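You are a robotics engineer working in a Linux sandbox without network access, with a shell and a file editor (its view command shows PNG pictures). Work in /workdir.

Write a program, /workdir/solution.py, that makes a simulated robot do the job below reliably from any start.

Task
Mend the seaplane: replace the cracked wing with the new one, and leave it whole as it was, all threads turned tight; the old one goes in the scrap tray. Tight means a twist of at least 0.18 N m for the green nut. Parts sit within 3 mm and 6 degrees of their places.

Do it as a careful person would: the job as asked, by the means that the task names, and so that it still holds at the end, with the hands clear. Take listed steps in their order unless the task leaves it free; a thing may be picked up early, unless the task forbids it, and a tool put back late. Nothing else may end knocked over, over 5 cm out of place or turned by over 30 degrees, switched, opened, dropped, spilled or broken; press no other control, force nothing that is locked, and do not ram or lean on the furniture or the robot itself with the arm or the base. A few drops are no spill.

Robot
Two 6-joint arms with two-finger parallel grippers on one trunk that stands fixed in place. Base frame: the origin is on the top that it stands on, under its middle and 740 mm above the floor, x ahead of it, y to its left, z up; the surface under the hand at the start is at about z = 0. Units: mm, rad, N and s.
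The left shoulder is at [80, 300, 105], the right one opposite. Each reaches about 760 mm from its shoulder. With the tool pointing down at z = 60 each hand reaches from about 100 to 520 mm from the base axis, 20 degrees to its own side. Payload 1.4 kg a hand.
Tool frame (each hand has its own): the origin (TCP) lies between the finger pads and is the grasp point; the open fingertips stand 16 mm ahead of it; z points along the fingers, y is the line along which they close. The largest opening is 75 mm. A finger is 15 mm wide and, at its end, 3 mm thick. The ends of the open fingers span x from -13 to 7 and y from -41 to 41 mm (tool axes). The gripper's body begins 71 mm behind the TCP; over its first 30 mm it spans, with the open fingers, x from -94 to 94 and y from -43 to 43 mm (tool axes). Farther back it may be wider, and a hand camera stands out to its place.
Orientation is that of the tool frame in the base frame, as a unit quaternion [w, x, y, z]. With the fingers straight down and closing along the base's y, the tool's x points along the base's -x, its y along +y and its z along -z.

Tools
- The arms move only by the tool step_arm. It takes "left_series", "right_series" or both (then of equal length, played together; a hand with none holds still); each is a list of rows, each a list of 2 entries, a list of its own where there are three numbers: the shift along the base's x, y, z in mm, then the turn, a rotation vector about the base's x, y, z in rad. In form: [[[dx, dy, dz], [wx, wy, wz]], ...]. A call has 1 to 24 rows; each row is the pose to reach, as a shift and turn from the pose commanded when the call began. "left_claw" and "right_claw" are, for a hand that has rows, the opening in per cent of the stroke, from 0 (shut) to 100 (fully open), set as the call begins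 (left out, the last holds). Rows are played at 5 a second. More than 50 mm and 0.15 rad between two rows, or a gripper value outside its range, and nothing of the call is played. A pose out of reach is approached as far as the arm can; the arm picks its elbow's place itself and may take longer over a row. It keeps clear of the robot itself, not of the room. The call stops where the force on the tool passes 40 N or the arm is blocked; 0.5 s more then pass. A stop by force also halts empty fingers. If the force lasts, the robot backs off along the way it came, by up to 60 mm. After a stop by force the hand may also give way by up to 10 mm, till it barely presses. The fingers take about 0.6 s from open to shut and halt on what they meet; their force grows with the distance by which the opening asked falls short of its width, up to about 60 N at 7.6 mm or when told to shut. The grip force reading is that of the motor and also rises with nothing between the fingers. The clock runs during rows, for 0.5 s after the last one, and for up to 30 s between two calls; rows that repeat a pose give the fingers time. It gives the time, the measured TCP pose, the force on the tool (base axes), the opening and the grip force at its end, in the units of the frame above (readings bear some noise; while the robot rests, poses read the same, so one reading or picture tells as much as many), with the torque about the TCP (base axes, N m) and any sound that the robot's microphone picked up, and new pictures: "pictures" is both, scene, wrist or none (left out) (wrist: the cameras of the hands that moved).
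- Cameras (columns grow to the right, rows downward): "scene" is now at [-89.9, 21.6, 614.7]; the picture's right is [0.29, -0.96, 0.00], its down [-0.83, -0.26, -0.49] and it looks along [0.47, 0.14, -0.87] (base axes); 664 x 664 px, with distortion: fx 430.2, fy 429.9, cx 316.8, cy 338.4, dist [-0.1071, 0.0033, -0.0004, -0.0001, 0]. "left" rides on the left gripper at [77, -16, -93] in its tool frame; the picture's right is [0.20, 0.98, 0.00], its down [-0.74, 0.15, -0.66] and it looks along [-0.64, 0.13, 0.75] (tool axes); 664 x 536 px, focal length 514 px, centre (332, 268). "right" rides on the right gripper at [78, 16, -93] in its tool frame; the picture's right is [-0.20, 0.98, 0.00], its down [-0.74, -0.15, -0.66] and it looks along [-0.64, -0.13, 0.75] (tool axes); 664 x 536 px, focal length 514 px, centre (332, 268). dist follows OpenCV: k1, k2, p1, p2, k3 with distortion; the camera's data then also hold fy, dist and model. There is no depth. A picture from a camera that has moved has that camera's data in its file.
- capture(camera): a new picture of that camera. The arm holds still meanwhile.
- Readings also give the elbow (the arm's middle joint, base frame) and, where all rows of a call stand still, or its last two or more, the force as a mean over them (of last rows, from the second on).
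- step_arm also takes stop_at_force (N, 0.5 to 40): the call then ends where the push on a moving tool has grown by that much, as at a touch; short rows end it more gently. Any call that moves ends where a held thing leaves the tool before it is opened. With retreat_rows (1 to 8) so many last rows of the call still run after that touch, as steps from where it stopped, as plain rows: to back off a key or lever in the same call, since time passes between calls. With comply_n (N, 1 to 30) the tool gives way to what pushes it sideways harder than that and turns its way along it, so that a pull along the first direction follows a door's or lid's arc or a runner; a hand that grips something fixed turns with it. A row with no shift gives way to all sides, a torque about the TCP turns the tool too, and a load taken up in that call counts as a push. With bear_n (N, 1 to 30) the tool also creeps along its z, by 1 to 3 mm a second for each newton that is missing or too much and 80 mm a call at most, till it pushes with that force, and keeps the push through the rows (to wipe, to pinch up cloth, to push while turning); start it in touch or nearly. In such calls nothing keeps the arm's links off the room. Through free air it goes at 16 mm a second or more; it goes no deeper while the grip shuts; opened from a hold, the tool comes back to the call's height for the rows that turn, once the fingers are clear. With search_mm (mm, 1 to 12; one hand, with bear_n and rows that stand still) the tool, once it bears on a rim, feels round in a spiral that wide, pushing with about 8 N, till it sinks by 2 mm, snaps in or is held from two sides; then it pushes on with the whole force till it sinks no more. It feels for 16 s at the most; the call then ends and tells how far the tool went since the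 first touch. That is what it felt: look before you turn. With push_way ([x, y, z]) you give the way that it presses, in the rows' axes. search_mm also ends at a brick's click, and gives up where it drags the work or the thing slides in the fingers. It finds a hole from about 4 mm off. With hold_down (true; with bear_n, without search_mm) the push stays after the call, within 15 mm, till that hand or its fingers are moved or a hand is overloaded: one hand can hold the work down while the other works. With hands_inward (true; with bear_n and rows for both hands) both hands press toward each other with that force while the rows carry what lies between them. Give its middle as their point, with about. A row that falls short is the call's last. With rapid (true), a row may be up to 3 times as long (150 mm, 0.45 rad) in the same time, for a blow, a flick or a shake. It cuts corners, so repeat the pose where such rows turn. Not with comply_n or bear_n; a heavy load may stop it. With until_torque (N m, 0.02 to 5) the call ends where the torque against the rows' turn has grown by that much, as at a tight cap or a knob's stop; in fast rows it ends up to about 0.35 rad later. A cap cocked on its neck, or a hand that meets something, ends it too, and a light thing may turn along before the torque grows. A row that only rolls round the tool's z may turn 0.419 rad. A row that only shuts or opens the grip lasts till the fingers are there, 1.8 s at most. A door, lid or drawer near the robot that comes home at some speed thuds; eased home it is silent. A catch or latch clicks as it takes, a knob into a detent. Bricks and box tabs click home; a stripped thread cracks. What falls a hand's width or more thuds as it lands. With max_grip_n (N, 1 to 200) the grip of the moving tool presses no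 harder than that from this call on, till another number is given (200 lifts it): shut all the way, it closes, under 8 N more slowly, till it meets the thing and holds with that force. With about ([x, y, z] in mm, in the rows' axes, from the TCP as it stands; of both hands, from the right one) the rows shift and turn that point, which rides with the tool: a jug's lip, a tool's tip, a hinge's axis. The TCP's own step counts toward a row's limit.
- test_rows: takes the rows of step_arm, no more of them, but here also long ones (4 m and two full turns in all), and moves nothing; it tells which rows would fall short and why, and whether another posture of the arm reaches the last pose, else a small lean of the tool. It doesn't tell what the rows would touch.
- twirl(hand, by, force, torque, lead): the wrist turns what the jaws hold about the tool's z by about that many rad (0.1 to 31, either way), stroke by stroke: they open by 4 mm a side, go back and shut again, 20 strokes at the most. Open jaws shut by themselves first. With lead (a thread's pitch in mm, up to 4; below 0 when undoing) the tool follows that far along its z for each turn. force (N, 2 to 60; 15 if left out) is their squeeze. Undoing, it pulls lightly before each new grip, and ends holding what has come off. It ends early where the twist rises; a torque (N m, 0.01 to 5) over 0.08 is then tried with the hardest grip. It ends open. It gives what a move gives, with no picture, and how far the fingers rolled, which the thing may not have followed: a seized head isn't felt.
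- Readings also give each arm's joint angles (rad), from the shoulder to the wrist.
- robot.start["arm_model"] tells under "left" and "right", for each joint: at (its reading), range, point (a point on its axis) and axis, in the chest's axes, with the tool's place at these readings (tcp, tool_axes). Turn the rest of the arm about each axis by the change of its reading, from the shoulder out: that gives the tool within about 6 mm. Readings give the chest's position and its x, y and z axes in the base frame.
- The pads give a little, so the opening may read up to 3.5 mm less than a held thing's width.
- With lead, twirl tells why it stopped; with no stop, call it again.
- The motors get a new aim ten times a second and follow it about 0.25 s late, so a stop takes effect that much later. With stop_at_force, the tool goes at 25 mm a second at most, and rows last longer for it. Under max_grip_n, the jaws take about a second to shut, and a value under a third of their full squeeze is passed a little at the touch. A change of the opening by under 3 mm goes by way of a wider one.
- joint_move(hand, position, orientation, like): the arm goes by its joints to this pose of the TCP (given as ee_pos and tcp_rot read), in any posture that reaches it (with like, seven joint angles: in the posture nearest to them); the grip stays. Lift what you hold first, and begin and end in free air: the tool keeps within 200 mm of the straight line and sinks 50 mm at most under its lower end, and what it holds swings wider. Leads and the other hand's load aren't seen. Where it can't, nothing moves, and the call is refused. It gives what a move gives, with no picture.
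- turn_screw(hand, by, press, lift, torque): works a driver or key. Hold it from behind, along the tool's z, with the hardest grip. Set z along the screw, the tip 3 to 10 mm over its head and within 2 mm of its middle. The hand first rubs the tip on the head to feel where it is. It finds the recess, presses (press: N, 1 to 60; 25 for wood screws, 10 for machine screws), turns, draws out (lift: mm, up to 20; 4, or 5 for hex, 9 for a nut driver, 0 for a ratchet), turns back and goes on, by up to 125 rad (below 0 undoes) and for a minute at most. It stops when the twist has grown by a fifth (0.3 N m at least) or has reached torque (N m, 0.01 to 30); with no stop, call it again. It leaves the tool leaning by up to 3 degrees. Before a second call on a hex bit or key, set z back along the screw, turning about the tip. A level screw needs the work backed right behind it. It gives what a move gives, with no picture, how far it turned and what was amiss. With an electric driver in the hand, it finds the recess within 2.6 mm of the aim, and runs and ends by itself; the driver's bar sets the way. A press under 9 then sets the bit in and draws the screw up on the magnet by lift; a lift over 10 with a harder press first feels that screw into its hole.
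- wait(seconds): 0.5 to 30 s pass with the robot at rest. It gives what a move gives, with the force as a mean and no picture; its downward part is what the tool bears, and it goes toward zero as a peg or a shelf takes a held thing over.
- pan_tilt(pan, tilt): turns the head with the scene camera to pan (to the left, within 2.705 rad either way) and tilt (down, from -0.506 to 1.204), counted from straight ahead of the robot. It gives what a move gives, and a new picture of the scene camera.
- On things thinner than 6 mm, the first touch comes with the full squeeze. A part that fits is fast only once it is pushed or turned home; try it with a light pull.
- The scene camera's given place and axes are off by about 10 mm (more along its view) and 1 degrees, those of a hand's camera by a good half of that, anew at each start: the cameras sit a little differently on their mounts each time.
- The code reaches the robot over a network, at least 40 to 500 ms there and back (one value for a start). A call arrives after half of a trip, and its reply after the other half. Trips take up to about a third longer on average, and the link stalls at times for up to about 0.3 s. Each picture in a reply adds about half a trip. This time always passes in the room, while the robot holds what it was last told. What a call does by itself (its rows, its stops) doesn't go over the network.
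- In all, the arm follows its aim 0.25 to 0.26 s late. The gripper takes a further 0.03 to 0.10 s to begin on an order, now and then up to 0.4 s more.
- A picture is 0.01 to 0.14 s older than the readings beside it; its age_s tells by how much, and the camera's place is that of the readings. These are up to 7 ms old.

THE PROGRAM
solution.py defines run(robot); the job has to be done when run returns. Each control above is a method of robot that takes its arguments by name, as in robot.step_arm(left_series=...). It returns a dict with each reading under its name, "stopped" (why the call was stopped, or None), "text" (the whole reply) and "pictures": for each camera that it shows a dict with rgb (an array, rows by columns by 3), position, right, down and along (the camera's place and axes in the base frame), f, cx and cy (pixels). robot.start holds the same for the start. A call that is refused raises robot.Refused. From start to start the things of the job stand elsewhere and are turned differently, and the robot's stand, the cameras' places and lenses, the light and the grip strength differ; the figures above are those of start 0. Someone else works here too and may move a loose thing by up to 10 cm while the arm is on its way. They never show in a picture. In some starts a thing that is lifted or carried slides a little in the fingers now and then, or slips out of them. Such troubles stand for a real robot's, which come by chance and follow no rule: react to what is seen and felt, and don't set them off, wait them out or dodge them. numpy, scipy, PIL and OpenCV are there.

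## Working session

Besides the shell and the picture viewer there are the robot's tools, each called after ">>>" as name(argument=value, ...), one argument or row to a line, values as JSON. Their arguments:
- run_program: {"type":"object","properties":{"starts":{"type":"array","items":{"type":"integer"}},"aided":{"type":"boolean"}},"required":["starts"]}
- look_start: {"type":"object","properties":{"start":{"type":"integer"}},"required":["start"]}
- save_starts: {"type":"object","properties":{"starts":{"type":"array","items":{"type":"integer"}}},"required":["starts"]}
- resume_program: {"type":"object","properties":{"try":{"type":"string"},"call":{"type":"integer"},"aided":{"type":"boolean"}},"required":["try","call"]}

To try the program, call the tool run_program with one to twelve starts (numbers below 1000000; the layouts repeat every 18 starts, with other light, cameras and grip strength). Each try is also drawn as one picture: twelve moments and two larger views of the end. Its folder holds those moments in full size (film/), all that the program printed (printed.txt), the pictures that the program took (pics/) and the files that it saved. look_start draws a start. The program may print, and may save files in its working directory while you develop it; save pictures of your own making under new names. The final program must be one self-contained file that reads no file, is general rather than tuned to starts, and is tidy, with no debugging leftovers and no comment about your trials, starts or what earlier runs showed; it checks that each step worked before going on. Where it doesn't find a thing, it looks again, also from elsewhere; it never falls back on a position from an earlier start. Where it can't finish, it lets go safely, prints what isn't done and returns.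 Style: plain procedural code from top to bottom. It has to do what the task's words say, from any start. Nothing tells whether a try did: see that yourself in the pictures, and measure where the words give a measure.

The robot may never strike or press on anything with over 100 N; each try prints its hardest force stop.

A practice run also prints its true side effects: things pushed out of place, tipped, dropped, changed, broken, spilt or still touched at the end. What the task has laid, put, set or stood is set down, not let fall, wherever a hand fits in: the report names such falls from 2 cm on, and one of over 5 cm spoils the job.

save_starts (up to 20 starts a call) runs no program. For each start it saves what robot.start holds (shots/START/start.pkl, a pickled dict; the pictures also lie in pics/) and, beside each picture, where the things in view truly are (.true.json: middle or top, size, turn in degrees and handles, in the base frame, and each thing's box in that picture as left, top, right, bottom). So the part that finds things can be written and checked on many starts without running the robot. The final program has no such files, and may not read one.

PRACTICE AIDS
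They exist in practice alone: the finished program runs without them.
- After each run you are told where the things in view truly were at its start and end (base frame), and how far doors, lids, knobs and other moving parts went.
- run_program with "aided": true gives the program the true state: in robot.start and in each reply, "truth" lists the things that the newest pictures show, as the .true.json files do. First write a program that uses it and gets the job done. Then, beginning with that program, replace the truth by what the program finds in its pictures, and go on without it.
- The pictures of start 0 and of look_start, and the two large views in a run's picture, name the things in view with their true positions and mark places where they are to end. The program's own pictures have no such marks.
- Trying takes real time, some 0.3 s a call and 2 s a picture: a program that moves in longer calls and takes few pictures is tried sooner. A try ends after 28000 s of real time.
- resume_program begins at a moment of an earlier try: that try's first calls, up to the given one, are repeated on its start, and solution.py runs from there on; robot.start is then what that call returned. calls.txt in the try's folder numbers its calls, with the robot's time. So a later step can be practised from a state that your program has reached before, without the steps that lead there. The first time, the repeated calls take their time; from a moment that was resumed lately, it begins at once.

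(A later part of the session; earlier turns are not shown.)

View /tmp/m.png

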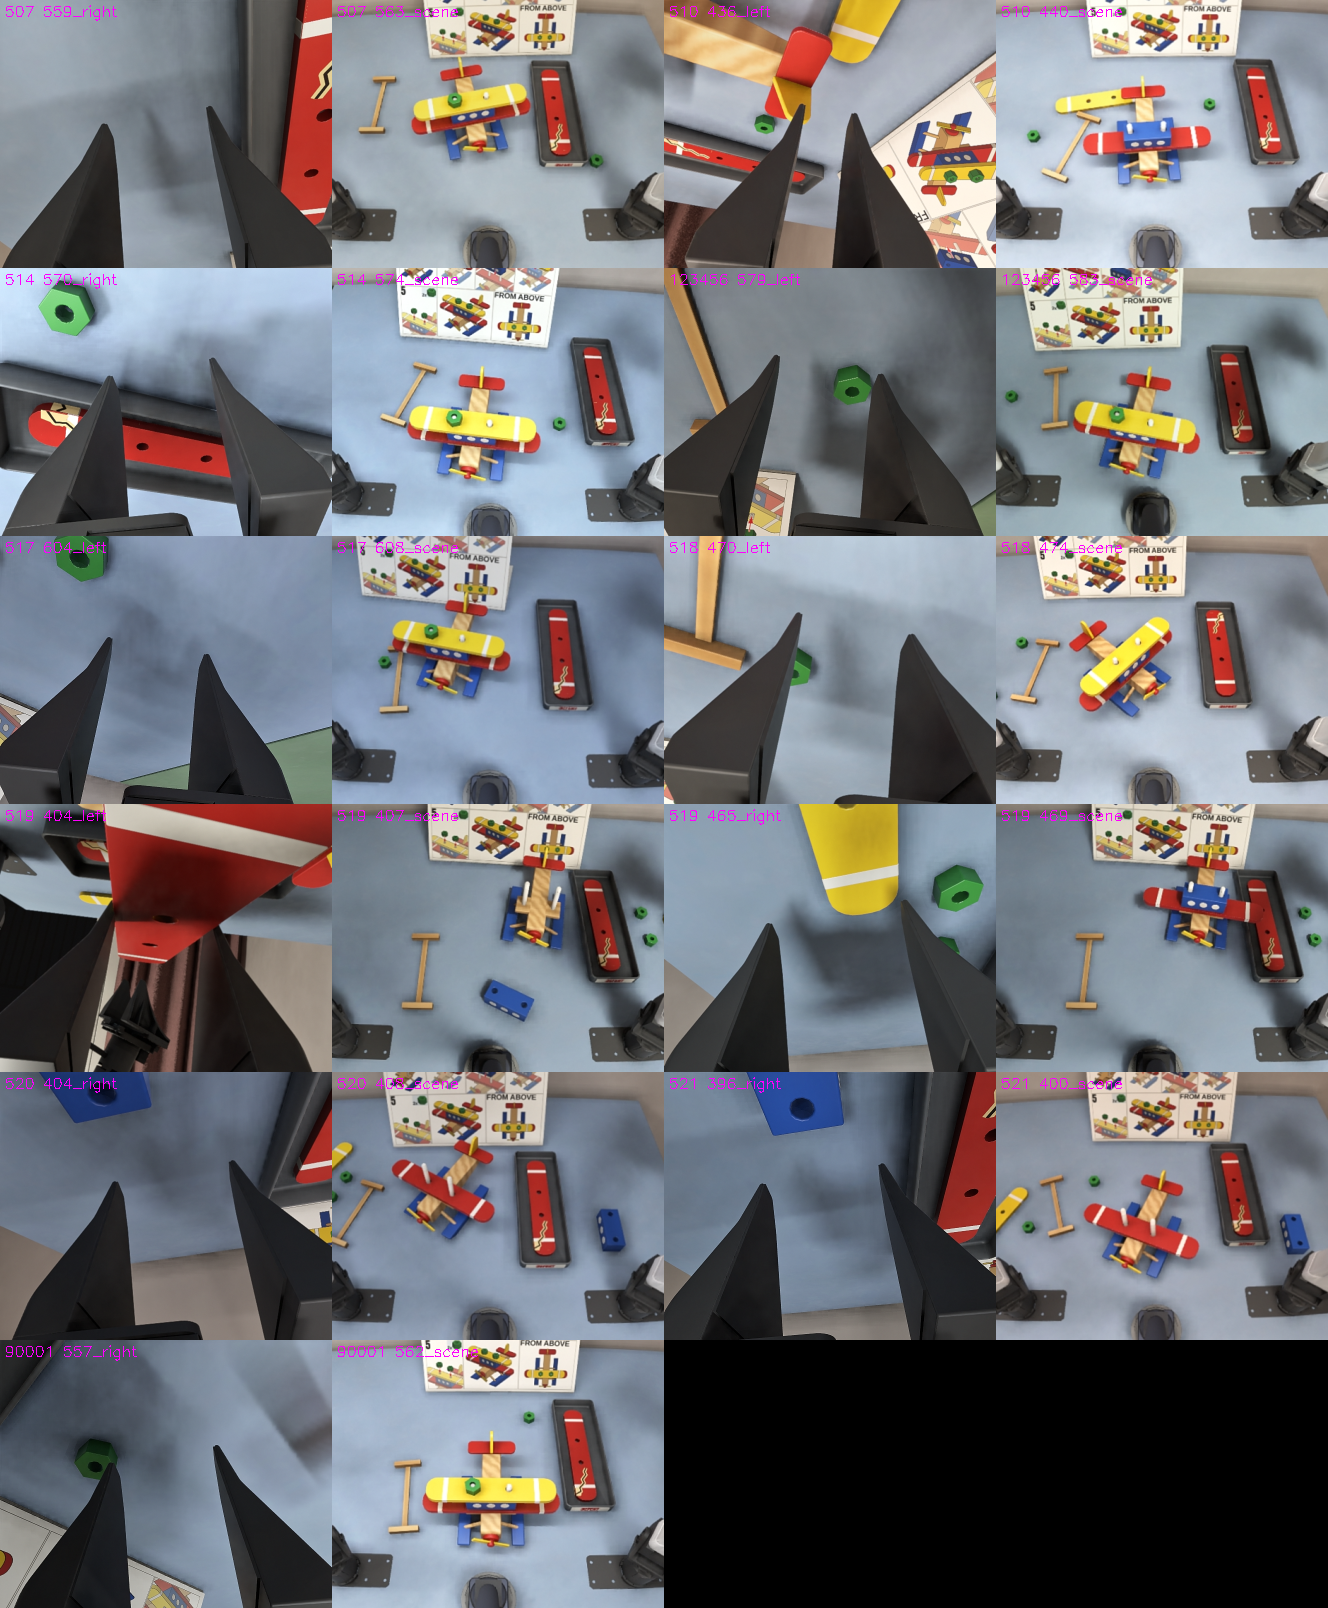

